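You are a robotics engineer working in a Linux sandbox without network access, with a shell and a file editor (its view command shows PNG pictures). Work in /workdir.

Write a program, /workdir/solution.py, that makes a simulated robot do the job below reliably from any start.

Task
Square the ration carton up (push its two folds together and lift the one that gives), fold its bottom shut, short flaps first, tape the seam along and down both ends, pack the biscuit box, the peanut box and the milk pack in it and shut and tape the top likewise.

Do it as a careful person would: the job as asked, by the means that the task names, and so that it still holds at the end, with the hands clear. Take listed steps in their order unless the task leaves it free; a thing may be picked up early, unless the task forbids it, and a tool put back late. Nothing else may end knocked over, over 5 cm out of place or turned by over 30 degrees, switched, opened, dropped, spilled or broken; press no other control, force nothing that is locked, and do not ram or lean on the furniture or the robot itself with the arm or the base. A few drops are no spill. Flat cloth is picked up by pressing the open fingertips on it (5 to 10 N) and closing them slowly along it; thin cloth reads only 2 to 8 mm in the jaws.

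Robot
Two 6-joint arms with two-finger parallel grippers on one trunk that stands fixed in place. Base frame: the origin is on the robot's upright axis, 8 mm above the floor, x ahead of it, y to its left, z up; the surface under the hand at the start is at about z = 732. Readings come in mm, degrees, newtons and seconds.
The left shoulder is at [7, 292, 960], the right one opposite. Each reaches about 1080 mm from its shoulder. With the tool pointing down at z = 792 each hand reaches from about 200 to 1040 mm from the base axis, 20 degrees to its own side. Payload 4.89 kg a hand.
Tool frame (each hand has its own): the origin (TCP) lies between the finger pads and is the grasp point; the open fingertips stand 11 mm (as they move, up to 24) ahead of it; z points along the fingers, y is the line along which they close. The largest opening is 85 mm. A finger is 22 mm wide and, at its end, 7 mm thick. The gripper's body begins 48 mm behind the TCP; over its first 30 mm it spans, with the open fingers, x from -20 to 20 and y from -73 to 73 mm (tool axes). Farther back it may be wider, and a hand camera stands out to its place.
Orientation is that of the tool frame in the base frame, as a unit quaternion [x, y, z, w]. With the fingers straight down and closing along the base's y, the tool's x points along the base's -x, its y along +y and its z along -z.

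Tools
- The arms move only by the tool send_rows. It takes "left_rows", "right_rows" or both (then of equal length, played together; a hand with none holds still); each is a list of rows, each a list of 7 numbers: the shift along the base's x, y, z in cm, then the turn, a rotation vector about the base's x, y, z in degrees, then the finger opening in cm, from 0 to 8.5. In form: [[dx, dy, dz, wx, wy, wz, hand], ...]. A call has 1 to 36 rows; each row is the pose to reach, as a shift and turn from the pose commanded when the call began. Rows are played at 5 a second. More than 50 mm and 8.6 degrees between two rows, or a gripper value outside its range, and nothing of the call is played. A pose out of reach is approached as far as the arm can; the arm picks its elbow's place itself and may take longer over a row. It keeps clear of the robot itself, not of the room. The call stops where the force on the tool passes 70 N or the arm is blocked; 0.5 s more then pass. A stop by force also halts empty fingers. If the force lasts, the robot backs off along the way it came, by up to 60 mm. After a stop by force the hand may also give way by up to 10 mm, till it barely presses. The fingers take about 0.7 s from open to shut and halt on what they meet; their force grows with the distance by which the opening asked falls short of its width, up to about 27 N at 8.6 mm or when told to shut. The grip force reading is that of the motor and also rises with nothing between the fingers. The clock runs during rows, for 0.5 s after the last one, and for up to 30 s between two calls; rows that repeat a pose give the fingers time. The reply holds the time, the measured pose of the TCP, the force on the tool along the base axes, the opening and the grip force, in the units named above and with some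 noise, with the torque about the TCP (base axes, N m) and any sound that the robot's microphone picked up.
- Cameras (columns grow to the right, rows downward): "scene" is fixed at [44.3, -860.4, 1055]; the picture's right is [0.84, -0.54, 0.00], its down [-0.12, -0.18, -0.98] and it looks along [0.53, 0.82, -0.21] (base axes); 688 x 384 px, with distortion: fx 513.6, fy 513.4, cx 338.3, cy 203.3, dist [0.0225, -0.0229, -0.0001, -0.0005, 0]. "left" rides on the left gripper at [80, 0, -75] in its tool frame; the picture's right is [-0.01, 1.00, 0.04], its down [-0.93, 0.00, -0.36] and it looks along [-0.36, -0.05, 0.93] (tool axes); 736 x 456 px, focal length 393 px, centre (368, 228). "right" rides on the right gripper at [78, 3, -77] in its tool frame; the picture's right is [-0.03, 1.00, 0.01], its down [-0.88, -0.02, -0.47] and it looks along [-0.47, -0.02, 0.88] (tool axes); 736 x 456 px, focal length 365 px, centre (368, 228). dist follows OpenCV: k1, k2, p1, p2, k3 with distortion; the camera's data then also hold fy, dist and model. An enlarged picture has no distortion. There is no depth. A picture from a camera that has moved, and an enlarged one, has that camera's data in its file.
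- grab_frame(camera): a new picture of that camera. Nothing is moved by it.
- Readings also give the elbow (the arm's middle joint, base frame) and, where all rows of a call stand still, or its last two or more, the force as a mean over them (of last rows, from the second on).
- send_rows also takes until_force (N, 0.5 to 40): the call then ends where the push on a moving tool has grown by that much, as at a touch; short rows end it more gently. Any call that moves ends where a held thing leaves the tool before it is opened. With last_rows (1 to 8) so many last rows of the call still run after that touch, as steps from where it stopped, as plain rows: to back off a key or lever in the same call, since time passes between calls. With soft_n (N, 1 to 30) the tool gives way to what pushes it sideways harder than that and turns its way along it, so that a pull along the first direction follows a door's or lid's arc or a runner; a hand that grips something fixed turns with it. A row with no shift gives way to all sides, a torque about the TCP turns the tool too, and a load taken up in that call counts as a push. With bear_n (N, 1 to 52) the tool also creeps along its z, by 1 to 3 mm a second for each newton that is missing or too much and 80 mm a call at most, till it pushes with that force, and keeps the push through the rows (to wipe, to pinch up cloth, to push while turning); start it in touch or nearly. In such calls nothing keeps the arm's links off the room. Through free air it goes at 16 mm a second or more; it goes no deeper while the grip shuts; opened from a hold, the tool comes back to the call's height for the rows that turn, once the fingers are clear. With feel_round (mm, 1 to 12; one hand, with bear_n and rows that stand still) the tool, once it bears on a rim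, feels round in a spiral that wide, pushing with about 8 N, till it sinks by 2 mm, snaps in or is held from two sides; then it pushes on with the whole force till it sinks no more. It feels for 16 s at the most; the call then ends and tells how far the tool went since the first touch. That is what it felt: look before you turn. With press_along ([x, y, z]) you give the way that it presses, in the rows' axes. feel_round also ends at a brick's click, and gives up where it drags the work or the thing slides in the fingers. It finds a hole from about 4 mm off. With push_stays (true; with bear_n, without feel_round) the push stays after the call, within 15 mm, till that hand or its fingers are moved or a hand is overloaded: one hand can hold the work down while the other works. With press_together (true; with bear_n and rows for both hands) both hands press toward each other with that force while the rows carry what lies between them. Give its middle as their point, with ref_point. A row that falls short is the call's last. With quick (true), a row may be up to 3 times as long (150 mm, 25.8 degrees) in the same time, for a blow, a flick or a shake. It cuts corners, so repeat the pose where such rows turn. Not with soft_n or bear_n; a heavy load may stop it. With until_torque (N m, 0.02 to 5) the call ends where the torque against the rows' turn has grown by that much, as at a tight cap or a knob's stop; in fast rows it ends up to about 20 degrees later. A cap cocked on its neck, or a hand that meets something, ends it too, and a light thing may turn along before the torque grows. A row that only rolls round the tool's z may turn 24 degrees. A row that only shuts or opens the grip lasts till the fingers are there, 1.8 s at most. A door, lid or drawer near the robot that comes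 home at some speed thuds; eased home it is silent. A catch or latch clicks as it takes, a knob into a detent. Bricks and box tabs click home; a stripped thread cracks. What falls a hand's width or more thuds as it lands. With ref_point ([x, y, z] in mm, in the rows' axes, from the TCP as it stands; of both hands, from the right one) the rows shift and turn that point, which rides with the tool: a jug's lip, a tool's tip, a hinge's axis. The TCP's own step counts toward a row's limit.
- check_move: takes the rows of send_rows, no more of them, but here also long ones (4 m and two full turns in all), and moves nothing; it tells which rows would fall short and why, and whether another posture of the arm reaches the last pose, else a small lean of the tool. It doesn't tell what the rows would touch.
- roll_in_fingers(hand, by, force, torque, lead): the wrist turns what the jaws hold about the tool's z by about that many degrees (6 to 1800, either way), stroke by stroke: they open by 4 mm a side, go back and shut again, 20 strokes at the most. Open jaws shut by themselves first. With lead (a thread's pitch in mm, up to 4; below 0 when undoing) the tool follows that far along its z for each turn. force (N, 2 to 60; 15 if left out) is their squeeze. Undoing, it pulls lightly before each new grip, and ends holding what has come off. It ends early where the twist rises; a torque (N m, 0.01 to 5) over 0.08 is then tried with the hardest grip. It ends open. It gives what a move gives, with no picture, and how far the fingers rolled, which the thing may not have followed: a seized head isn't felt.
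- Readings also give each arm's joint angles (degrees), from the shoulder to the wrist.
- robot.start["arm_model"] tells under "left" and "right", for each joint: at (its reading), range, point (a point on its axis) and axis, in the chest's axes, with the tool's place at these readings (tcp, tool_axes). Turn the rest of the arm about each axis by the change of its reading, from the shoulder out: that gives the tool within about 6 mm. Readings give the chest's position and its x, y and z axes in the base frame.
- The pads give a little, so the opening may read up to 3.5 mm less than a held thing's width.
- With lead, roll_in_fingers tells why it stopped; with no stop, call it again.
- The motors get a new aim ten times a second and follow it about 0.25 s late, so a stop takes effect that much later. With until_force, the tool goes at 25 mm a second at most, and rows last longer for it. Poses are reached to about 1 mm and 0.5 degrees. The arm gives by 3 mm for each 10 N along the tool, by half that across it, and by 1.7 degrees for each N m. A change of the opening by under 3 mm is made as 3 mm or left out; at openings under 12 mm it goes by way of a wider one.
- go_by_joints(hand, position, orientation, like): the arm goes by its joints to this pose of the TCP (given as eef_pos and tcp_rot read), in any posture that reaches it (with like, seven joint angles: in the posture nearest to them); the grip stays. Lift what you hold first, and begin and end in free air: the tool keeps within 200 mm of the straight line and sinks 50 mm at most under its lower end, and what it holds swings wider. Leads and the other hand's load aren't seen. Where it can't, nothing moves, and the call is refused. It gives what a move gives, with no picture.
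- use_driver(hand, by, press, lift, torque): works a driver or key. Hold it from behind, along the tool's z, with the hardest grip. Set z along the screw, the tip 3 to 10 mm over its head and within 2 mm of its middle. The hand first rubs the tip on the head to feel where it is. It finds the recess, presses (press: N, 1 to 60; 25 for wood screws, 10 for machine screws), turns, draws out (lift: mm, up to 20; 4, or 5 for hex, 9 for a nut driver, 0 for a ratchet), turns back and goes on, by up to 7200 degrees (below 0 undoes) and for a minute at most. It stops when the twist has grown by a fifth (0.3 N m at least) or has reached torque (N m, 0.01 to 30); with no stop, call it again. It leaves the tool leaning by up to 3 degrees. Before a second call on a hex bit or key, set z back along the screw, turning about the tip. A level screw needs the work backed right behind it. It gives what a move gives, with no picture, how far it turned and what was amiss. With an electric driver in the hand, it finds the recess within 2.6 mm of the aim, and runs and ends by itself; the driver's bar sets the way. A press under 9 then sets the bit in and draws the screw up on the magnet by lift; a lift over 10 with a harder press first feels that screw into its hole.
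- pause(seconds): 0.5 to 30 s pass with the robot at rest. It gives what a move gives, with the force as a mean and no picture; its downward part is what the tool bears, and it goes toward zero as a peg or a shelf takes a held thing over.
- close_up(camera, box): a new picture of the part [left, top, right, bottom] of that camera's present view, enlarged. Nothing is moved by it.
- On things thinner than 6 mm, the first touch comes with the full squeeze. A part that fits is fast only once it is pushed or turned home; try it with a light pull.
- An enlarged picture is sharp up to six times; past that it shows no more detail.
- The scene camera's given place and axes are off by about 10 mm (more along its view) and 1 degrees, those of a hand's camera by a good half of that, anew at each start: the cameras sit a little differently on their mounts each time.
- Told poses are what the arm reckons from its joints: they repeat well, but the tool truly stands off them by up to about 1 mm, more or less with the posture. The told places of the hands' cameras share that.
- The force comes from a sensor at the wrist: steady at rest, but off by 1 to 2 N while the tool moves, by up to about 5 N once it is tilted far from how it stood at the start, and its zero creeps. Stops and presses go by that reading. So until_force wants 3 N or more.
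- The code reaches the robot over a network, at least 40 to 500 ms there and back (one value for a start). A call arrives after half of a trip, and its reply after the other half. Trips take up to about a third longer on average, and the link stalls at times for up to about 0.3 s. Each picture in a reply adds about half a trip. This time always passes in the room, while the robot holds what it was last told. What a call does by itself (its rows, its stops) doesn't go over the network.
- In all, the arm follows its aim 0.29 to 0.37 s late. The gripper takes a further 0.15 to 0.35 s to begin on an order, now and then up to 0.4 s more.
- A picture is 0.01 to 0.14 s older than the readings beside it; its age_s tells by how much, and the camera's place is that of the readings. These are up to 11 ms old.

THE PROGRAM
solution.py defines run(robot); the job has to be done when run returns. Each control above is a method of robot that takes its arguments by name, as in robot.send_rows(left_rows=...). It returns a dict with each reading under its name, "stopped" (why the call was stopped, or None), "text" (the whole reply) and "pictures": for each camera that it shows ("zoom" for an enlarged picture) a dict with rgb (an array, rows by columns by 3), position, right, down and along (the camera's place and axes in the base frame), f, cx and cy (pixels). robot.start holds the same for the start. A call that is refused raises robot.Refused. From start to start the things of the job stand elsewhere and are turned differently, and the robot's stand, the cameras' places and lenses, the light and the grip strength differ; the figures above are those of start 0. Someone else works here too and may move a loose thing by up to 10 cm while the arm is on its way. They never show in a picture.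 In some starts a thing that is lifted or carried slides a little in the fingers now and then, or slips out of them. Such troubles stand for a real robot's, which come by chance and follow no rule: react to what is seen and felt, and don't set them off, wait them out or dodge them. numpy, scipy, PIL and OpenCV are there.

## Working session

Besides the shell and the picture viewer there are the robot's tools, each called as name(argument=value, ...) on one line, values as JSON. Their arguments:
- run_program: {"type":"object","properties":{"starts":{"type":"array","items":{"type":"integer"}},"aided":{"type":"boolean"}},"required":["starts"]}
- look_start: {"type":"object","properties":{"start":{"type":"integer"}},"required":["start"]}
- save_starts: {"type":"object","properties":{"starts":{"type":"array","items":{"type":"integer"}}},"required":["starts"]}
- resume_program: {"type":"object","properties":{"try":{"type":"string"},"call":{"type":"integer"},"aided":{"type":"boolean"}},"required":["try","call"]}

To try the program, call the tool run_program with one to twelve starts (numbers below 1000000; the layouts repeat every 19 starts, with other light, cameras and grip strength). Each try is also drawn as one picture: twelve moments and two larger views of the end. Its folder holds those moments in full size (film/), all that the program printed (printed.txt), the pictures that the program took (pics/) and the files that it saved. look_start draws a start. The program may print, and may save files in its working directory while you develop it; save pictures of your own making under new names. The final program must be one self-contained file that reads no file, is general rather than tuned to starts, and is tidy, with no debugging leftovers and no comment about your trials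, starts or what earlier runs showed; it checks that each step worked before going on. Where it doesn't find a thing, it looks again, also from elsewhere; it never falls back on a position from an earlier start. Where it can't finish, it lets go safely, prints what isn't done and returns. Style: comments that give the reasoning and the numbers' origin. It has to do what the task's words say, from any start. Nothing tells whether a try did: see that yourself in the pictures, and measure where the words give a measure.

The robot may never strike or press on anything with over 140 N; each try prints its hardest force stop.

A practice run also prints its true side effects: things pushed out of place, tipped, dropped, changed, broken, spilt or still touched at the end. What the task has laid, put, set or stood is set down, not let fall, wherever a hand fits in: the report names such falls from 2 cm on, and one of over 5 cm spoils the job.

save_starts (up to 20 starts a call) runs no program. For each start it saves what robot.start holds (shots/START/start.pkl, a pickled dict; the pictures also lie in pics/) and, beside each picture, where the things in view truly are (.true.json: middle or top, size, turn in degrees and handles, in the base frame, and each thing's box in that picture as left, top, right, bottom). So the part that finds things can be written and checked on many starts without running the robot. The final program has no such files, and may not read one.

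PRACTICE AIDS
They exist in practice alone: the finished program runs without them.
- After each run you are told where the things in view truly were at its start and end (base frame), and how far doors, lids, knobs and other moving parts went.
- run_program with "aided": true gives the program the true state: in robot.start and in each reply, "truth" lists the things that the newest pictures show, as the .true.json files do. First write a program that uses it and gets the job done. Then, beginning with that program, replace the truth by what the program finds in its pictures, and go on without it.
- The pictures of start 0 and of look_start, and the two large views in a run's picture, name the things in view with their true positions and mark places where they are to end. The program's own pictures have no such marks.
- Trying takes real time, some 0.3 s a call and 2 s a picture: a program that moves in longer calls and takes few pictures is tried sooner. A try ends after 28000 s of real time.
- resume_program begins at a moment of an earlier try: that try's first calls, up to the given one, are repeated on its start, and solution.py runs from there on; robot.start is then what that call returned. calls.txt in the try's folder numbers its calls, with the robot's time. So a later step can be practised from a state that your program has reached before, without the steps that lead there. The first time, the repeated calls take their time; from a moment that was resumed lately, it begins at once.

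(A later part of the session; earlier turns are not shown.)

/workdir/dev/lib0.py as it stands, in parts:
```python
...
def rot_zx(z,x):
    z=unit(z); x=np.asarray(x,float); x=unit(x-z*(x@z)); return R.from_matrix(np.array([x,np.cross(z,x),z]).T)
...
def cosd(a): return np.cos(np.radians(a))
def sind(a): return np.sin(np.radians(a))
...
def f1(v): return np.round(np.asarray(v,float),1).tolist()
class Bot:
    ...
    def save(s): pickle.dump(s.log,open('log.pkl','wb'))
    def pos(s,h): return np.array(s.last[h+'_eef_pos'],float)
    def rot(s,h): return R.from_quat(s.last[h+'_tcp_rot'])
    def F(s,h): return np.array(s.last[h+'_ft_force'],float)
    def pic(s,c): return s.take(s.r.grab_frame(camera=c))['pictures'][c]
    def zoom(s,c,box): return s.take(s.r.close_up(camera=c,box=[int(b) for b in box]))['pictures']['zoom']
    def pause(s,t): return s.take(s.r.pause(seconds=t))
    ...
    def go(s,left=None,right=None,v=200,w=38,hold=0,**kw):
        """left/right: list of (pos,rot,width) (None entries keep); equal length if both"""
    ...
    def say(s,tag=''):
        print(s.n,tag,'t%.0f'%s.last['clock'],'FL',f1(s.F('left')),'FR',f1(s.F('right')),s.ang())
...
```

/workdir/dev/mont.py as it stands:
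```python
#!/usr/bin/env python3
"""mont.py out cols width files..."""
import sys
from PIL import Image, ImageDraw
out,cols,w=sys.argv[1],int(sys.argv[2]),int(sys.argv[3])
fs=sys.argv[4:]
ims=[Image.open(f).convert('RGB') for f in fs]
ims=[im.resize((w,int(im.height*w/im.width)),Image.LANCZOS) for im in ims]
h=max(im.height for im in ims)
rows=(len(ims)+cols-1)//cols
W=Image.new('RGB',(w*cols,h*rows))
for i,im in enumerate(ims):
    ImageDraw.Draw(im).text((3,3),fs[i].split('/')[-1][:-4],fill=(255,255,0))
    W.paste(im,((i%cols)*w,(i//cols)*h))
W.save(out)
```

```bash
cd /workdir && cat >> dev/lib0.py <<'EOF'
def project(c,p):
    d=np.asarray(p,float)-c['position']; z=d@c['along']
    return np.array([c['cx']+c['f']*(d@c['right'])/z,c['cy']+c['f']*(d@c['down'])/z])
def zoom_at(b,cam,c,p,k=5):
    x,y=project(c,p); H,W=c['rgb'].shape[:2]; w,h=W/k/2,H/k/2
    x=np.clip(x,w,W-w-1); y=np.clip(y,h,H-h-1)
    return b.zoom(cam,[x-w,y-h,x+w,y+h])
EOF
cat > dev/e2.py <<'EOF'
def run(robot):
    t0=time.time()
    b=Bot(robot); sc=robot.start['pictures']['scene']
    c=b.T['ration carton']; a=c['yaw']; u=np.array([cosd(a),sind(a),0]); v=np.cross(Z,u)
    o=np.array(c['centre']); o[2]=731.4
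    P=lambda x,y,z:o+x*u+y*v+z*Z
    def edge(p,r): return (np.asarray(p)-r.apply([-11,0,24]),r,0)
    rR=rot_zx(-Z*cosd(15)-u*sind(15),u); rL=rot_zx(-Z*cosd(6)+u*sind(6),-u)
    b.go(left=edge(P(-115,0,150),rL),right=edge(P(260,0,150),rR))
    b.go(left=edge(P(-115,0,20),rL),right=edge(P(260,0,20),rR))
    b.go(left=edge(P(-112,0,3),rL),right=edge(P(252,0,9),rR),v=50)
    zoom_at(b,'scene',sc,P(245,-40,10),6); zoom_at(b,'scene',sc,P(200,-125,5),6); zoom_at(b,'scene',sc,P(-70,-100,10),6)
    b.go(left=edge(P(-106,0,3),rL),right=edge(P(246,0,9),rR),v=50)
    for d in (1,2,3,4,5,6,7,8):
        b.go(left=edge(P(-105+d,0,3),rL),right=edge(P(245-d,0,9),rR),v=10,hold=2); b.say('d %d'%d)
        print('    ',f1([(b.pos(h)+b.rot(h).apply([-11,0,24])-o)@k for h in('left','right') for k in(u,Z)]))
        if np.linalg.norm(b.F('right'))>45: break
    zoom_at(b,'scene',sc,P(100,-40,10),2)
    b.save(); print('real',time.time()-t0)
EOF
cat dev/lib0.py dev/e2.py > solution.py
```

```text
(no output)
```

run_program(starts=[0], aided=true)

```text
start 0: the program ran to its end; ended at 19 s after 16 calls; force stops 0; side effects: wj carton is still touched; wj carton back is still touched; wj carton left is still touched; picture: runs/004_start0/film.png
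truly, at the start (base frame, mm): ration carton middle [402.0, -167.0, 733.0], turned -79.0 degrees; biscuit box middle [342.0, 41.0, 752.0], turned 13.0 degrees; ration carton inside top [353.0, -176.0, 805.0], turned -79.0 degrees; peanut box middle [453.0, 114.0, 749.0], turned 12.0 degrees; milk pack middle [620.0, 25.0, 777.0], turned 42.0 degrees; ration carton left top flap middle [481.0, -116.0, 740.0], turned to 0.0 degrees (shut 90.0, open 0.0); ration carton right wall middle [435.0, -339.0, 736.0], turned to 2.0 degrees (shut 90.0, open 0.0); ration carton back wall middle [429.0, -304.0, 742.0], turned to 178.0 degrees (shut 90.0, open 0.0); ration carton right top flap middle [521.0, -322.0, 736.0], turned to -0.0 degrees (shut 90.0, open 0.0); ration carton back top flap middle [518.0, -287.0, 742.0], turned to 0.0 degrees (shut 90.0, open 0.0); ration carton front top flap middle [492.0, -149.0, 733.0], turned to 0.0 degrees (shut 90.0, open 0.0); ration carton right bottom flap middle [350.0, -355.0, 736.0], turned to -0.0 degrees (shut 90.0, open 0.0); ration carton back bottom flap middle [339.0, -321.0, 742.0], turned to 0.0 degrees (shut 90.0, open 0.0); ration carton left wall middle [396.0, -132.0, 740.0], turned to 2.0 degrees (shut 90.0, open 0.0); red tape gun middle [468.0, -621.0, 760.0], turned 32.0 degrees; leaflet middle [784.0, -217.0, 864.0], turned -95.0 degrees
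truly, at the end (base frame, mm): ration carton middle [403.0, -167.0, 733.0], turned -79.0 degrees; biscuit box middle [342.0, 41.0, 752.0], turned 13.0 degrees; ration carton inside top [354.0, -177.0, 805.0], turned -79.0 degrees; peanut box middle [453.0, 114.0, 749.0], turned 12.0 degrees; milk pack middle [620.0, 25.0, 777.0], turned 42.0 degrees; ration carton left wall middle [396.0, -133.0, 740.0], turned to 2.7 degrees (shut 90.0, open 0.0); ration carton right wall middle [437.0, -339.0, 737.0], turned to 2.7 degrees (shut 90.0, open 0.0); ration carton left bottom flap middle [310.0, -150.0, 740.0], turned to 0.0 degrees (shut 90.0, open 0.0); ration carton left top flap middle [482.0, -116.0, 740.0], turned to 0.0 degrees (shut 90.0, open 0.0); ration carton back wall middle [430.0, -305.0, 744.0], turned to 177.3 degrees (shut 90.0, open 0.0); ration carton right bottom flap middle [351.0, -356.0, 737.0], turned to -0.0 degrees (shut 90.0, open 0.0); ration carton right top flap middle [522.0, -322.0, 737.0], turned to -0.0 degrees (shut 90.0, open 0.0); ration carton front bottom flap middle [313.0, -185.0, 733.0], turned to 0.0 degrees (shut 90.0, open 0.0); ration carton front top flap middle [492.0, -150.0, 733.0], turned to 0.0 degrees (shut 90.0, open 0.0); ration carton back bottom flap middle [340.0, -322.0, 744.0], turned to 0.0 degrees (shut 90.0, open 0.0); ration carton back top flap middle [519.0, -287.0, 744.0], turned to 0.0 degrees (shut 90.0, open 0.0)
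truly, parts that move: ration carton left top flap turns from 90 (shut) to 0 (open) degrees: 0 at the start, 0 to 0 on the way, 0 at the end; ration carton right wall turns from 90 (shut) to 0 (open) degrees: 2 at the start, 2 to 2.7 on the way, 2.7 at the end; ration carton back wall turns from 90 (shut) to 0 (open) degrees: 178 at the start, 177.3 to 178 on the way, 177.3 at the end; ration carton right top flap turns from 90 (shut) to 0 (open) degrees: -0 at the start, -0 to -0 on the way, -0 at the end; ration carton back top flap turns from 90 (shut) to 0 (open) degrees: 0 at the start, 0 to 0 on the way, 0 at the end; ration carton front top flap turns from 90 (shut) to 0 (open) degrees: 0 at the start, 0 to 0 on the way, 0 at the end; ration carton right bottom flap turns from 90 (shut) to 0 (open) degrees: -0 at the start, -0 to -0 on the way, -0 at the end; ration carton back bottom flap turns from 90 (shut) to 0 (open) degrees: 0 at the start, 0 to 0 on the way, 0 at the end
8 d 1 t9 FL [-0.4, 1.7, 0.4] FR [0.2, -2.8, -0.5] W 2 B(l,r,f,b) 0 0 0 0 T 0 0 0 0 C [402, -167, 733] y-79.0 t0
     [-104.4, 2.6, 244.7, 9.0]
9 d 2 t11 FL [-1.4, 4.9, 0.9] FR [1.0, -5.6, -0.2] W 2 B(l,r,f,b) 0 0 0 0 T 0 0 0 0 C [402, -167, 733] y-79.0 t0
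     [-104.2, 2.6, 244.6, 9.1]
10 d 3 t12 FL [-1.8, 7.4, 1.8] FR [1.6, -8.6, -0.3] W 2 B(l,r,f,b) 0 0 0 0 T 0 0 0 0 C [402, -167, 733] y-79.0 t0
     [-104.4, 2.6, 244.2, 9.7]
11 d 4 t13 FL [-1.8, 8.9, 2.3] FR [1.8, -10.1, -0.1] W 2 B(l,r,f,b) 0 0 0 0 T 0 0 0 0 C [402, -167, 733] y-79.0 t0
     [-104.0, 2.7, 244.6, 9.8]
12 d 5 t15 FL [-3.0, 13.7, 3.1] FR [2.8, -13.3, 0.0] W 2 B(l,r,f,b) 0 0 0 0 T 0 0 0 0 C [403, -167, 733] y-79.0 t0
     [-104.0, 2.7, 244.8, 9.3]
13 d 6 t16 FL [-2.8, 13.7, 3.4] FR [3.1, -14.7, -0.1] W 2 B(l,r,f,b) 0 0 0 0 T 0 0 0 0 C [403, -167, 733] y-79.0 t0
     [-104.0, 2.7, 244.8, 9.3]
14 d 7 t18 FL [-4.4, 17.9, 4.9] FR [3.5, -18.6, -0.6] W 2 B(l,r,f,b) 0 0 0 0 T 0 0 0 0 C [403, -167, 733] y-79.0 t0
     [-103.9, 2.7, 244.5, 10.0]
15 d 8 t19 FL [-5.0, 22.1, 5.4] FR [4.5, -22.5, -0.3] W 2 B(l,r,f,b) 0 0 0 0 T 0 0 0 0 C [403, -167, 733] y-79.0 t0
     [-104.0, 2.6, 244.6, 10.6]
real 35.29077768325806
```

```bash
cd /workdir && dev/mont.py dev/m.png 2 688 runs/004_start0/pics/*zoom.png
```

```text
(no output)
```

View /workdir/dev/m.png

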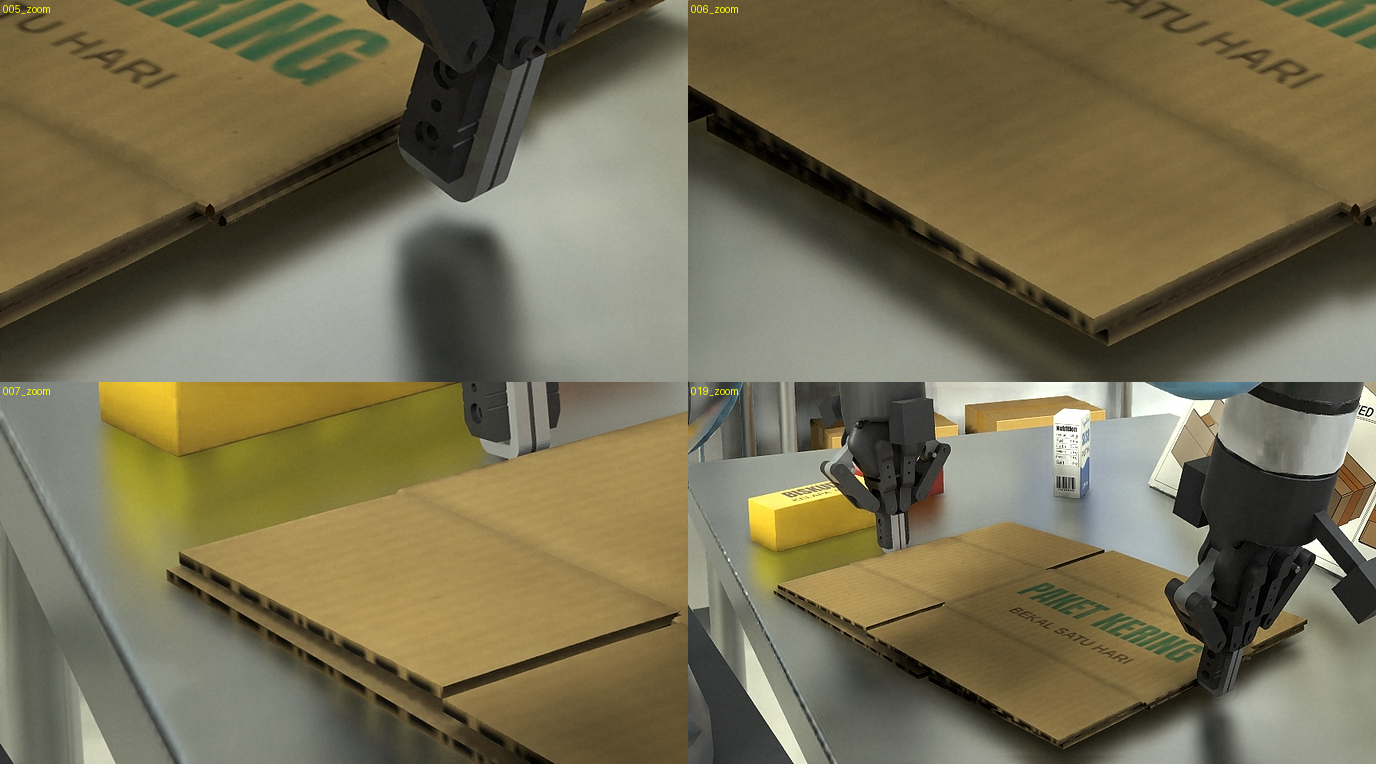

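```bash
cd /workdir && cat > dev/e3.py <<'EOF'
def run(robot):
    t0=time.time()
    b=Bot(robot); sc=robot.start['pictures']['scene']
    c=b.T['ration carton']; a=c['yaw']; u=np.array([cosd(a),sind(a),0]); v=np.cross(Z,u)
    o=np.array(c['centre']); o[2]=731.4
    P=lambda x,y,z:o+x*u+y*v+z*Z
    def edge(p,r): return (np.asarray(p)-r.apply([-11,0,24]),r,0)
    RR=lambda t:rot_zx(-Z*cosd(t)-u*sind(t),u); RL=lambda t:rot_zx(-Z*cosd(t)+u*sind(t),-u)
    rR=RR(15); rL=RL(6)
    b.go(left=edge(P(-115,0,150),rL),right=edge(P(260,0,150),rR))
    b.go(left=edge(P(-115,0,20),rL),right=edge(P(260,0,20),rR))
    b.go(left=[edge(P(-112,0,3),rL),edge(P(-106,0,3),rL)],right=[edge(P(252,0,9),rR),edge(P(246,0,9),rR)],v=50)
    b.go(left=edge(P(-105+9,0,3),rL),right=edge(P(245-9,0,9),rR),v=15); b.say()
    def C(th,pre): return P(105+140*cosd(th)-pre*cosd(.4*th),0,3.5+140*sind(th)-pre*sind(.4*th))
    def rep(tag):
        b.pic('scene'); b.say(tag); print('    ',f1([(b.pos(h)+b.rot(h).apply([-11,0,24])-o)@k for h in('left','right') for k in(u,Z)]))
    for th,pre in((5,9),(10,7),(20,4),(40,2)):
        b.go(left=edge(P(-105+pre,0,3),rL),right=edge(C(th,pre),rR),v=30,hold=2); rep('th %d'%th)
    b.go(left=edge(P(-106,0,8),RL(20)),right=[edge(C(t,0),rR) for t in(50,60,70)],v=60,hold=2); rep('70')
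    b.go(left=edge(P(-108,0,15),RL(40)),right=[edge(C(t,-2),rR) for t in(80,90)],v=60,hold=3); rep('90')
    b.go(right=edge(P(190,0,125),rR),v=60,hold=3); rep('released')
    b.pause(5); rep('5s')
    def D(th): return P(105+120*cosd(th)+3.5*sind(th),0,3.5+120*sind(th)-3.5*cosd(th))
    for th in (100,110,120):
        b.go(right=[edge(D(t),rR) for t in range(80,th+1,10)],v=60,hold=3); rep('over %d'%th)
        b.go(right=edge(P(190,0,125),rR),v=60,hold=3); rep('released')
    b.pause(10); rep('10s')
    b.save(); print('real',time.time()-t0)
EOF
cat dev/lib0.py dev/e3.py > solution.py
```

```text
(no output)
```

run_program(starts=[0], aided=true)

```text
start 0: the program ran to its end; ended at 65 s after 34 calls; force stops 0; side effects: the hand isn't clear of wj carton; picture: runs/005_start0/film.png
truly, at the start (base frame, mm): ration carton middle [402.0, -167.0, 733.0], turned -79.0 degrees; biscuit box middle [342.0, 41.0, 752.0], turned 13.0 degrees; ration carton inside top [353.0, -176.0, 805.0], turned -79.0 degrees; peanut box middle [453.0, 114.0, 749.0], turned 12.0 degrees; milk pack middle [620.0, 25.0, 777.0], turned 42.0 degrees; ration carton left top flap middle [481.0, -116.0, 740.0], turned to 0.0 degrees (shut 90.0, open 0.0); ration carton right wall middle [435.0, -339.0, 736.0], turned to 2.0 degrees (shut 90.0, open 0.0); ration carton back wall middle [429.0, -304.0, 742.0], turned to 178.0 degrees (shut 90.0, open 0.0); ration carton right top flap middle [521.0, -322.0, 736.0], turned to -0.0 degrees (shut 90.0, open 0.0); ration carton back top flap middle [518.0, -287.0, 742.0], turned to 0.0 degrees (shut 90.0, open 0.0); ration carton front top flap middle [492.0, -149.0, 733.0], turned to 0.0 degrees (shut 90.0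, open 0.0); ration carton right bottom flap middle [350.0, -355.0, 736.0], turned to -0.0 degrees (shut 90.0, open 0.0); ration carton back bottom flap middle [339.0, -321.0, 742.0], turned to 0.0 degrees (shut 90.0, open 0.0); ration carton left wall middle [396.0, -132.0, 740.0], turned to 2.0 degrees (shut 90.0, open 0.0); red tape gun middle [468.0, -621.0, 760.0], turned 32.0 degrees; leaflet middle [784.0, -217.0, 864.0], turned -95.0 degrees
truly, at the end (base frame, mm): ration carton middle [402.0, -165.0, 733.0], turned -79.0 degrees; biscuit box middle [342.0, 41.0, 752.0], turned 13.0 degrees; peanut box middle [453.0, 114.0, 749.0], turned 12.0 degrees; milk pack middle [620.0, 25.0, 777.0], turned 42.0 degrees; ration carton left wall middle [393.0, -115.0, 779.0], turned to 37.4 degrees (shut 90.0, open 0.0); ration carton right wall middle [432.0, -324.0, 776.0], turned to 37.4 degrees (shut 90.0, open 0.0); ration carton back wall middle [423.0, -274.0, 822.0], turned to 142.6 degrees (shut 90.0, open 0.0); ration carton left bottom flap middle [307.0, -131.0, 779.0], turned to 0.0 degrees (shut 90.0, open 0.0); ration carton left top flap middle [479.0, -99.0, 779.0], turned to 0.0 degrees (shut 90.0, open 0.0); ration carton right top flap middle [518.0, -307.0, 776.0], turned to -0.0 degrees (shut 90.0, open 0.0); ration carton right bottom flap middle [346.0, -340.0, 776.0], turned to -0.0 degrees (shut 90.0, open 0.0); ration carton back top flap middle [513.0, -257.0, 822.0], turned to 0.0 degrees (shut 90.0, open 0.0); ration carton back bottom flap middle [333.0, -291.0, 822.0], turned to 0.0 degrees (shut 90.0, open 0.0); ration carton front bottom flap middle [313.0, -182.0, 733.0], turned to 0.0 degrees (shut 90.0, open 0.0); ration carton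 front top flap middle [492.0, -148.0, 733.0], turned to 0.0 degrees (shut 90.0, open 0.0); red tape gun middle [468.0, -621.0, 760.0], turned 32.0 degrees
truly, parts that move: ration carton left top flap turns from 90 (shut) to 0 (open) degrees: 0 at the start, 0 to 0 on the way, 0 at the end; ration carton right wall turns from 90 (shut) to 0 (open) degrees: 2 at the start, 2 to 91.1 on the way, 37.4 at the end; ration carton back wall turns from 90 (shut) to 0 (open) degrees: 178 at the start, 88.9 to 178 on the way, 142.6 at the end; ration carton right top flap turns from 90 (shut) to 0 (open) degrees: -0 at the start, -0 to -0 on the way, -0 at the end; ration carton back top flap turns from 90 (shut) to 0 (open) degrees: 0 at the start, 0 to 0 on the way, 0 at the end; ration carton front top flap turns from 90 (shut) to 0 (open) degrees: 0 at the start, 0 to 0 on the way, 0 at the end; ration carton right bottom flap turns from 90 (shut) to 0 (open) degrees: -0 at the start, -0 to -0 on the way, -0 at the end; ration carton back bottom flap turns from 90 (shut) to 0 (open) degrees: 0 at the start, 0 to 0 on the way, 0 at the end
4  t8 FL [-5.0, 23.7, 5.6] FR [4.3, -21.8, -0.1] W 2 B(l,r,f,b) 0 0 0 0 T 0 0 0 0 C [403, -168, 733] y-79.0 t0
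6 th 5 t10 FL [-5.1, 23.8, 5.2] FR [4.1, -24.5, 0.7] W 5 B(l,r,f,b) 0 0 0 0 T 0 0 0 0 C [403, -168, 733] y-79.0 t0
     [-103.7, 2.9, 244.2, 17.6]
8 th 10 t12 FL [-5.5, 18.2, 3.9] FR [4.0, -18.8, 1.3] W 10 B(l,r,f,b) 0 0 0 0 T 0 0 0 0 C [403, -168, 733] y-79.0 t0
     [-103.9, 2.9, 242.5, 29.0]
10 th 20 t14 FL [-3.2, 10.1, 2.4] FR [2.3, -10.3, 0.8] W 20 B(l,r,f,b) 0 0 0 0 T 0 0 0 0 C [403, -168, 733] y-79.0 t0
     [-104.2, 2.6, 236.3, 52.3]
12 th 40 t17 FL [-1.9, 6.5, 1.6] FR [0.7, -6.7, 1.3] W 40 B(l,r,f,b) 0 0 0 0 T 0 0 0 0 C [403, -168, 733] y-79.0 t0
     [-104.8, 2.3, 213.0, 94.1]
14 70 t20 FL [-1.2, 2.0, 0.6] FR [0.1, -3.3, 0.0] W 70 B(l,r,f,b) 0 0 0 0 T 0 0 0 0 C [402, -166, 737] y-79.0 t1
     [-107.3, 7.3, 153.7, 135.4]
16 90 t22 FL [-2.1, 0.7, 0.4] FR [-0.3, -2.5, 0.5] W 91 B(l,r,f,b) 0 0 0 0 T 0 0 0 0 C [402, -164, 741] y-79.0 t3
     [-108.4, 14.9, 106.9, 145.0]
18 released t26 FL [-1.8, -1.0, 0.1] FR [-0.5, 0.4, -0.3] W 37 B(l,r,f,b) 0 0 0 0 T 0 0 0 0 C [402, -164, 739] y-79.0 t3
     [-108.1, 15.1, 190.4, 124.8]
20 5s t31 FL [-1.5, -1.1, 0.7] FR [-0.3, -0.1, 0.1] W 37 B(l,r,f,b) 0 0 0 0 T 0 0 0 0 C [402, -164, 739] y-79.0 t3
     [-108.1, 15.1, 190.4, 124.8]
22 over 100 t35 FL [-1.7, -1.3, 0.1] FR [0.1, -0.5, 0.3] W 37 B(l,r,f,b) 0 0 0 0 T 0 0 0 0 C [402, -164, 738] y-79.0 t3
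     [-108.1, 15.1, 88.1, 122.5]
24 released t38 FL [-1.9, -1.1, 0.4] FR [-0.4, 0.2, 0.2] W 37 B(l,r,f,b) 0 0 0 0 T 0 0 0 0 C [402, -164, 738] y-79.0 t3
     [-108.1, 15.1, 190.4, 124.6]
26 over 110 t42 FL [-1.8, -1.0, 0.1] FR [-0.1, -0.6, -0.3] W 37 B(l,r,f,b) 0 0 0 0 T 0 0 0 0 C [402, -165, 738] y-79.0 t3
     [-108.1, 15.1, 67.8, 117.0]
28 released t46 FL [-1.8, -1.1, 0.1] FR [-0.3, 0.4, -0.2] W 37 B(l,r,f,b) 0 0 0 0 T 0 0 0 0 C [402, -165, 737] y-79.0 t2
     [-108.1, 15.1, 190.6, 124.9]
30 over 120 t50 FL [-1.4, -1.6, 0.7] FR [0.2, -0.4, 0.5] W 37 B(l,r,f,b) 0 0 0 0 T 0 0 0 0 C [402, -165, 733] y-79.0 t0
     [-108.1, 15.1, 47.8, 109.3]
32 released t54 FL [-1.4, -1.5, 0.6] FR [-0.2, 0.2, -0.4] W 37 B(l,r,f,b) 0 0 0 0 T 0 0 0 0 C [402, -165, 733] y-79.0 t0
     [-108.0, 15.1, 190.4, 124.9]
34 10s t65 FL [-1.5, -1.5, 0.6] FR [0.1, 0.3, -0.4] W 37 B(l,r,f,b) 0 0 0 0 T 0 0 0 0 C [402, -165, 733] y-79.0 t0
     [-108.1, 15.1, 190.4, 124.9]
real 101.76292300224304
```

```bash
cd /workdir
cat > dev/vis0.py <<'EOF'
import json,numpy as np,cv2
from PIL import Image
def load(p):
    c=json.load(open(p+'.json')); 
    for k in('position','right','down','along'): c[k]=np.array(c[k])
    c['rgb']=np.array(Image.open(p+'.png').convert('RGB')); return c
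def proj(c,P):
    d=P-c['position']; z=d@c['along']
    return np.stack([c['cx']+c['f']*(d@c['right'])/z,c['cy']+c['f']*(d@c['down'])/z],-1)
def ortho(c,o,ex,ey,xr,yr,s,grid=0):
    X,Y=np.meshgrid(np.arange(xr[0],xr[1],1/s),np.arange(yr[1],yr[0],-1/s))
    uv=proj(c,o+X[...,None]*ex+Y[...,None]*ey).astype(np.float32)-0.5
    im=cv2.remap(c['rgb'],uv[...,0],uv[...,1],cv2.INTER_CUBIC)
    if grid:
        im=(255*(im/255.)**0.6).astype(np.uint8); ov=im.copy()
        for x in range(int(np.ceil(xr[0]/grid))*grid,xr[1],grid):
            cv2.line(ov,(int((x-xr[0])*s),0),(int((x-xr[0])*s),im.shape[0]),(0,255,255),1); cv2.putText(im,str(x),(int((x-xr[0])*s)+2,12),0,0.4,(255,255,0))
        for y in range(int(np.ceil(yr[0]/grid))*grid,yr[1],grid):
            cv2.line(ov,(0,int((yr[1]-y)*s)),(im.shape[1],int((yr[1]-y)*s)),(0,255,255),1); cv2.putText(im,str(y),(2,int((yr[1]-y)*s)-2),0,0.4,(255,255,0))
        im=cv2.addWeighted(im,0.75,ov,0.25,0)
    return im
EOF
cd dev; python3 - <<'EOF'
from vis0 import *
a=np.radians(32); ex=np.array([np.cos(a),np.sin(a),0]); ey=np.array([-np.sin(a),np.cos(a),0])
A=ortho(load('../runs/002_start0/pics/007_right'),np.array([468,-621,731.4+53]),ex,ey,(-170,170),(-75,75),4,20)
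B=ortho(load('../runs/002_start0/pics/000_right'),np.array([468,-621,731.4+41]),ex,ey,(-170,170),(-75,75),4,20)
Image.fromarray(np.vstack([A,B])).save('m.png')
EOF
```

```text
(no output)
```

View /workdir/dev/m.png

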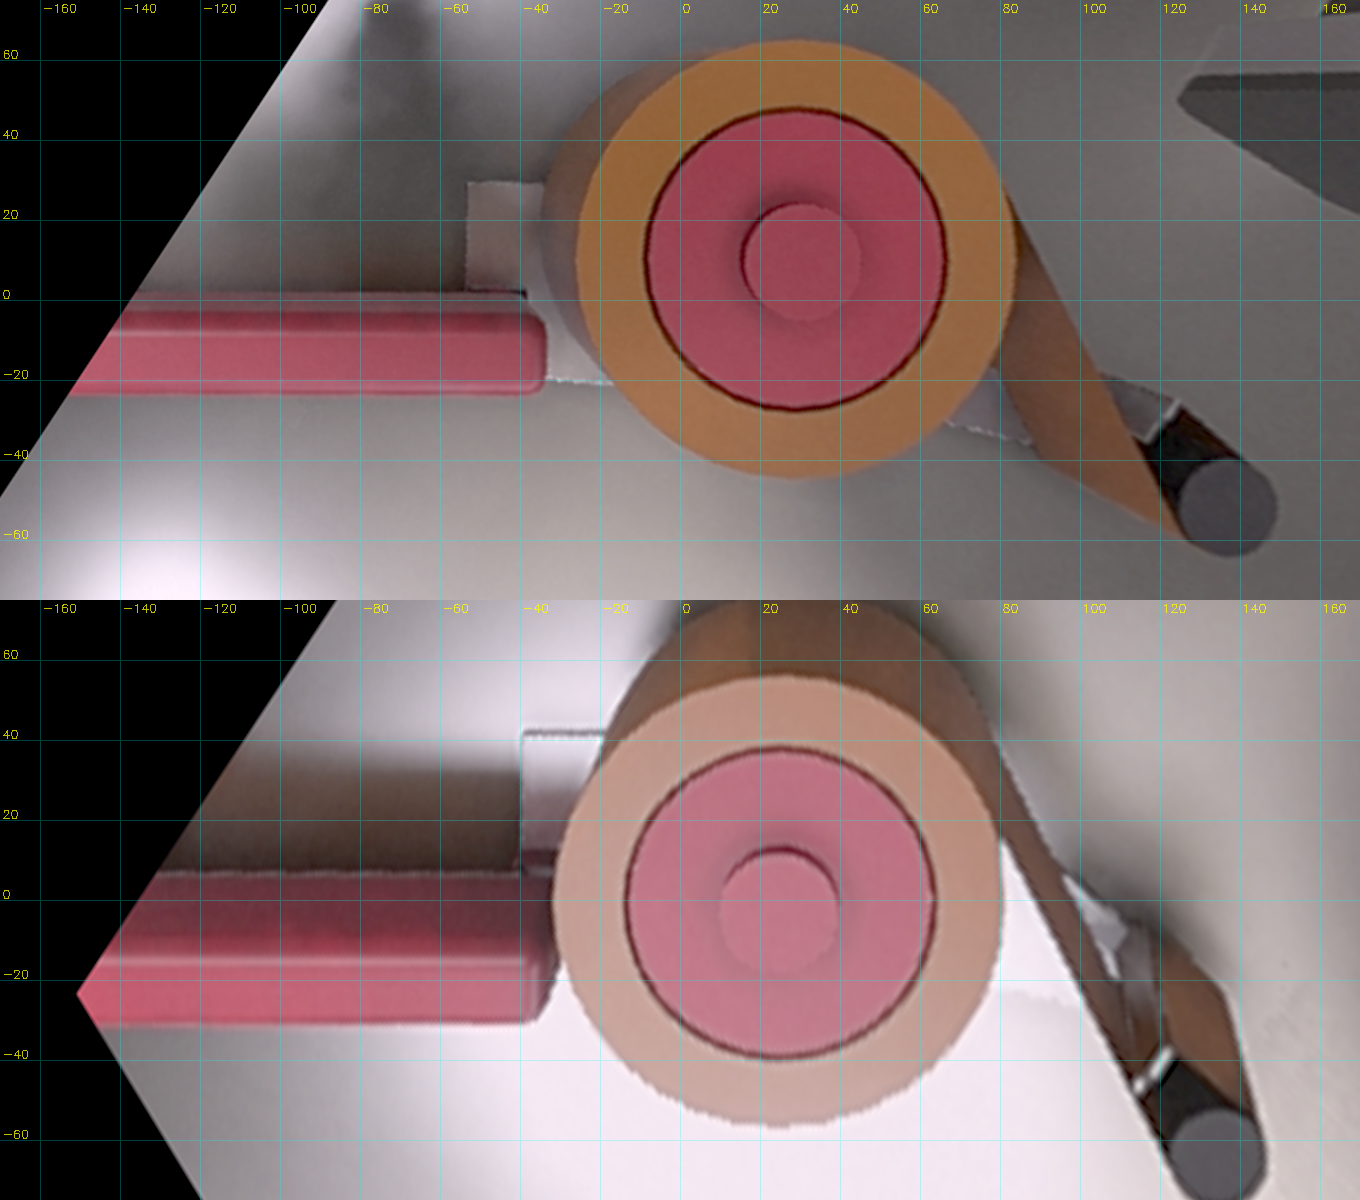

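```bash
cd /workdir
cat > dev/e4.py <<'EOF'
def run(robot):
    t0=time.time()
    b=Bot(robot); sc=robot.start['pictures']['scene']
    def frame():
        c=b.T['ration carton']; a=c['yaw']; u=np.array([cosd(a),sind(a),0]); v=np.cross(Z,u)
        o=np.array(c['centre']); o[2]=731.4
        return o,u,v
    o,u,v=frame()
    P=lambda x,y,z:o+x*u+y*v+z*Z
    def edge(p,r,d=0): return (np.asarray(p)-r.apply([-11,0,24-d]),r,0)
    RR=lambda t:rot_zx(-Z*cosd(t)-u*sind(t),u); RL=lambda t:rot_zx(-Z*cosd(t)+u*sind(t),-u)
    rR=RR(15); rL=RL(6)
    b.go(left=[edge(P(-115,0,150),rL),edge(P(-115,0,20),rL)],right=[edge(P(260,0,150),rR),edge(P(260,0,20),rR)])
    b.go(left=[edge(P(-112,0,3),rL),edge(P(-106,0,3),rL)],right=[edge(P(252,0,9),rR),edge(P(246,0,9),rR)],v=50)
    b.go(left=edge(P(-105+9,0,3),rL),right=edge(P(245-9,0,9),rR),v=15); b.say()
    def C(th,pre): return P(105+140*cosd(th)-pre*cosd(.4*th),0,3.5+140*sind(th)-pre*sind(.4*th))
    def rep(tag):
        b.pic('scene'); b.say(tag); print('    ',f1([(b.pos(h)+b.rot(h).apply([-11,0,24])-o)@k for h in('left','right') for k in(u,Z)]))
    S=((5,9),(10,7),(20,4),(30,2),(40,1),(50,1),(60,1))
    b.go(left=[edge(P(-105+pre,0,3),rL) for th,pre in S],right=[edge(C(th,pre),rR) for th,pre in S],v=60); rep('60')
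    b.go(right=[edge(C(th,-8),rR) for th in (50,40,30,20,10)],v=100); rep('rel')
    # phase 2
    def Lp(th):
        r=RL(45); z=17.5
        x=-105+(z-3.5)/np.tan(np.radians(max(th,45)))-2.5/sind(max(th,45))
        return edge(P(x,0,z),r)
    def Rp(th,pre=0,dz=0):
        t=np.interp(th,[10,60,110,150],[10,0,-25,-45])
        return edge(C(th,pre)+RR(t).apply([2,0,0])-dz*Z,RR(t),12)
    b.go(left=[edge(P(-120,0,20),RL(45)),Lp(20)],right=Rp(12,-8),v=100)
    S=list(range(20,111,10))
    b.go(left=[Lp(t) for t in S],right=[Rp(t,0,t/50) for t in S],v=80); rep('110')
    b.go(left=edge(P(-230,0,130),RL(45))); rep('left off')
    b.go(right=[Rp(t,0,3) for t in (120,130)],v=80); rep('130')
    b.go(right=[Rp(t,0,3) for t in (140,)],v=80); rep('140')
    b.go(right=[Rp(t,-2,-2) for t in (130,120,110,100,90,80,70)]+[Rp(60,-20,-10)],v=80); rep('rel')
    b.pause(20); rep('20s')
    b.save(); print('real',time.time()-t0)
EOF
cat dev/lib0.py dev/e4.py > solution.py
```

```text
(no output)
```

run_program(starts=[0], aided=true)

```text
start 0: the program ran to its end; ended at 52 s after 20 calls; force stops 0; side effects: none; picture: runs/006_start0/film.png
truly, at the start (base frame, mm): ration carton middle [402.0, -167.0, 733.0], turned -79.0 degrees; biscuit box middle [342.0, 41.0, 752.0], turned 13.0 degrees; ration carton inside top [353.0, -176.0, 805.0], turned -79.0 degrees; peanut box middle [453.0, 114.0, 749.0], turned 12.0 degrees; milk pack middle [620.0, 25.0, 777.0], turned 42.0 degrees; ration carton left top flap middle [481.0, -116.0, 740.0], turned to 0.0 degrees (shut 90.0, open 0.0); ration carton right wall middle [435.0, -339.0, 736.0], turned to 2.0 degrees (shut 90.0, open 0.0); ration carton back wall middle [429.0, -304.0, 742.0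], turned to 178.0 degrees (shut 90.0, open 0.0); ration carton right top flap middle [521.0, -322.0, 736.0], turned to -0.0 degrees (shut 90.0, open 0.0); ration carton back top flap middle [518.0, -287.0, 742.0], turned to 0.0 degrees (shut 90.0, open 0.0); ration carton front top flap middle [492.0, -149.0, 733.0], turned to 0.0 degrees (shut 90.0, open 0.0); ration carton right bottom flap middle [350.0, -355.0, 736.0], turned to -0.0 degrees (shut 90.0, open 0.0); ration carton back bottom flap middle [339.0, -321.0, 742.0], turned to 0.0 degrees (shut 90.0, open 0.0); ration carton left wall middle [396.0, -132.0, 740.0], turned to 2.0 degrees (shut 90.0, open 0.0); red tape gun middle [468.0, -621.0, 760.0], turned 32.0 degrees; leaflet middle [784.0, -217.0, 864.0], turned -95.0 degrees
truly, at the end (base frame, mm): ration carton middle [381.0, -54.0, 733.0], turned -79.0 degrees; biscuit box middle [335.0, 71.0, 752.0], turned 11.0 degrees; peanut box middle [453.0, 114.0, 749.0], turned 12.0 degrees; milk pack middle [620.0, 25.0, 777.0], turned 42.0 degrees; ration carton left wall middle [368.0, 10.0, 793.0], turned to 53.8 degrees (shut 90.0, open 0.0); ration carton left bottom flap middle [283.0, -7.0, 793.0], turned to 0.1 degrees (shut 90.0, open 0.0); ration carton left top flap middle [454.0, 26.0, 793.0], turned to -0.0 degrees (shut 90.0, open 0.0); ration carton right wall middle [409.0, -200.0, 791.0], turned to 53.8 degrees (shut 90.0, open 0.0); ration carton right bottom flap middle [323.0, -216.0, 790.0], turned to -0.0 degrees (shut 90.0, open 0.0); ration carton right top flap middle [495.0, -183.0, 790.0], turned to -0.0 degrees (shut 90.0, open 0.0); ration carton front bottom flap middle [291.0, -72.0, 733.0], turned to 0.0 degrees (shut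 90.0, open 0.0); ration carton front top flap middle [471.0, -37.0, 733.0], turned to 0.0 degrees (shut 90.0, open 0.0); ration carton back wall middle [397.0, -135.0, 850.0], turned to 126.2 degrees (shut 90.0, open 0.0); ration carton back bottom flap middle [307.0, -153.0, 850.0], turned to 0.0 degrees (shut 90.0, open 0.0); ration carton back top flap middle [486.0, -118.0, 850.0], turned to 0.0 degrees (shut 90.0, open 0.0); red tape gun middle [468.0, -621.0, 760.0], turned 32.0 degrees
truly, parts that move: ration carton left top flap turns from 90 (shut) to 0 (open) degrees: 0 at the start, 0 to 0 on the way, -0 at the end; ration carton right wall turns from 90 (shut) to 0 (open) degrees: 2 at the start, 2 to 111.1 on the way, 53.8 at the end; ration carton back wall turns from 90 (shut) to 0 (open) degrees: 178 at the start, 68.9 to 178 on the way, 126.2 at the end; ration carton right top flap turns from 90 (shut) to 0 (open) degrees: -0 at the start, -0 to -0 on the way, -0 at the end; ration carton back top flap turns from 90 (shut) to 0 (open) degrees: 0 at the start, 0 to 0 on the way, 0 at the end; ration carton front top flap turns from 90 (shut) to 0 (open) degrees: 0 at the start, 0 to 0 on the way, 0 at the end; ration carton right bottom flap turns from 90 (shut) to 0 (open) degrees: -0 at the start, -0 to -0 on the way, -0 at the end; ration carton back bottom flap turns from 90 (shut) to 0 (open) degrees: 0 at the start, 0 to 0 on the way, 0 at the end
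3  t7 FL [-4.0, 22.3, 5.2] FR [3.6, -21.7, 0.0] W 2 B(l,r,f,b) 0 0 0 0 T 0 0 0 0 C [403, -168, 733] y-79.0 t0
5 60 t11 FL [-0.4, 3.0, 0.6] FR [0.7, -3.5, 0.5] W 60 B(l,r,f,b) 0 0 0 0 T 0 0 0 0 C [403, -169, 734] y-79.0 t0
     [-104.4, 2.4, 175.6, 125.1]
7 rel t14 FL [0.0, -0.4, 0.6] FR [0.0, -0.1, 0.3] W 21 B(l,r,f,b) 0 0 0 0 T 0 0? 0 0 C [403, -169, 733] y-79.0 t0
     [-104.3, 3.4, 251.1, 28.6]
10 110 t21 FL [-2.1, 0.4, 0.3] FR [0.8, -1.8, 0.5] W 111 B(l,r,f,b) 0 0 0 0 T 0 0 0 0 C [403, -167, 734] y-79.0 t0
     [-113.0, 16.8, 64.4, 123.0]
12 left off t23 FL [-1.7, -0.3, 0.9] FR [0.4, -0.7, 0.1] W 78 B(l,r,f,b) 0 0 0 0 T 0 0 0 0 C [387, -89, 733] y-79.0 t0
     [-229.6, 129.6, 64.4, 123.1]
14 130 t25 FL [-1.6, 0.1, 0.7] FR [-0.1, -0.5, 3.0] W 97 B(l,r,f,b) 0 0 0 0 T 0 0 0 0 C [383, -66, 733] y-79.0 t0
     [-229.6, 129.6, 23.4, 99.6]
   call 15 right OFF by 15 3
16 140 t26 FL [-9.8, 41.9, 0.2] FR [-2.9, -29.9, 51.4] W 105 B(l,r,f,b) 0 0 0 0 T 0 0 0 0 C [383, -66, 735] y-79.0 t1
     [-242.0, 129.1, 9.2, 96.9]
   call 17 right OFF by 15 3
18 rel t31 FL [-1.8, -0.8, 0.8] FR [0.3, 0.6, 0.2] W 53 B(l,r,f,b) 0 0 0 0 T 0 0 0 0 C [381, -54, 733] y-79.0 t0
     [-229.7, 130.1, 193.0, 115.3]
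20 20s t52 FL [-1.4, -0.8, 0.4] FR [0.5, 1.0, 0.3] W 53 B(l,r,f,b) 0 0 0 0 T 0 0 0 0 C [381, -54, 733] y-79.0 t0
     [-229.8, 130.1, 193.0, 115.3]
real 64.64103412628174
```

```bash
cd /workdir
cat > dev/e5.py <<'EOF'
def run(robot):
    t0=time.time()
    b=Bot(robot); sc=b.pic('scene')
    def frame():
        c=b.T['ration carton']; a=c['yaw']; u=np.array([cosd(a),sind(a),0]); v=np.cross(Z,u)
        o=np.array(c['centre']); o[2]=731.4
        return o,u,v
    o,u,v=frame()
    P=lambda x,y,z:o+x*u+y*v+z*Z
    def edge(p,r,d=0,x=-11): return (np.asarray(p)-r.apply([x,0,24-d]),r,0)
    RR=lambda t:rot_zx(-Z*cosd(t)-u*sind(t),u)
    def C(th,pre): return P(105+140*cosd(th)-pre*cosd(.4*th),25,3.5+140*sind(th)-pre*sind(.4*th))
    def rep(tag):
        b.pic('scene'); b.say(tag)
    def Rp(th,pre=0,dz=0):
        t=np.interp(th,[10,60,110,150],[10,5,0,0])
        return edge(C(th,pre)+RR(t).apply([2,0,0])-dz*Z,RR(t),12)
    rL=rot_zx(-Z*cosd(40)+v*sind(40),-v)
    b.go(left=[edge(P(-40,-190,150),rL,x=11),edge(P(-40,-140,30),rL,x=11),edge(P(-40,-118,8),rL,x=11)],right=Rp(50,-15))
    b.go(left=edge(P(-40,-118,-1),rL,x=11),v=30); rep('pin')
    for m in (125,140,155):
        S=list(range(50,m+1,15))
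        b.go(right=[Rp(t,0,0) for t in S],v=100,hold=2); rep('over %d'%m)
        b.go(right=[Rp(t,-2,-2) for t in S[::-1]]+[Rp(50,-15)],v=100); rep('rel')
    # back top flap
    th=b.T['right wall']['now']; H=3.5+140*sind(th)+1.75; x=140*cosd(th)+40
    def Fp(a,r=45):
        t=np.interp(a,[0,90,150],[20,45,80]); rr=rot_zx(-Z*cosd(t)-v*sind(t),-v)
        p=P(x,55.5+r*cosd(a)+2*sind(a),H-r*sind(a)+2*cosd(a))
        return edge(p,rr,x=11 if a>t else -11)
    b.go(right=[(b.pos('right')+80*Z,),Fp(-50)])
    for m in (30,60,90,120,150):
        S=list(range(0,m+1,15))
        b.go(right=[Fp(a) for a in S],v=100,hold=2); rep('flap %d'%m)
        b.go(right=[Fp(a) for a in S[::-1]],v=100); rep('rel')
    b.save(); print('real',time.time()-t0)
EOF
cat dev/lib0.py dev/e5.py > solution.py
```

```text
(no output)
```

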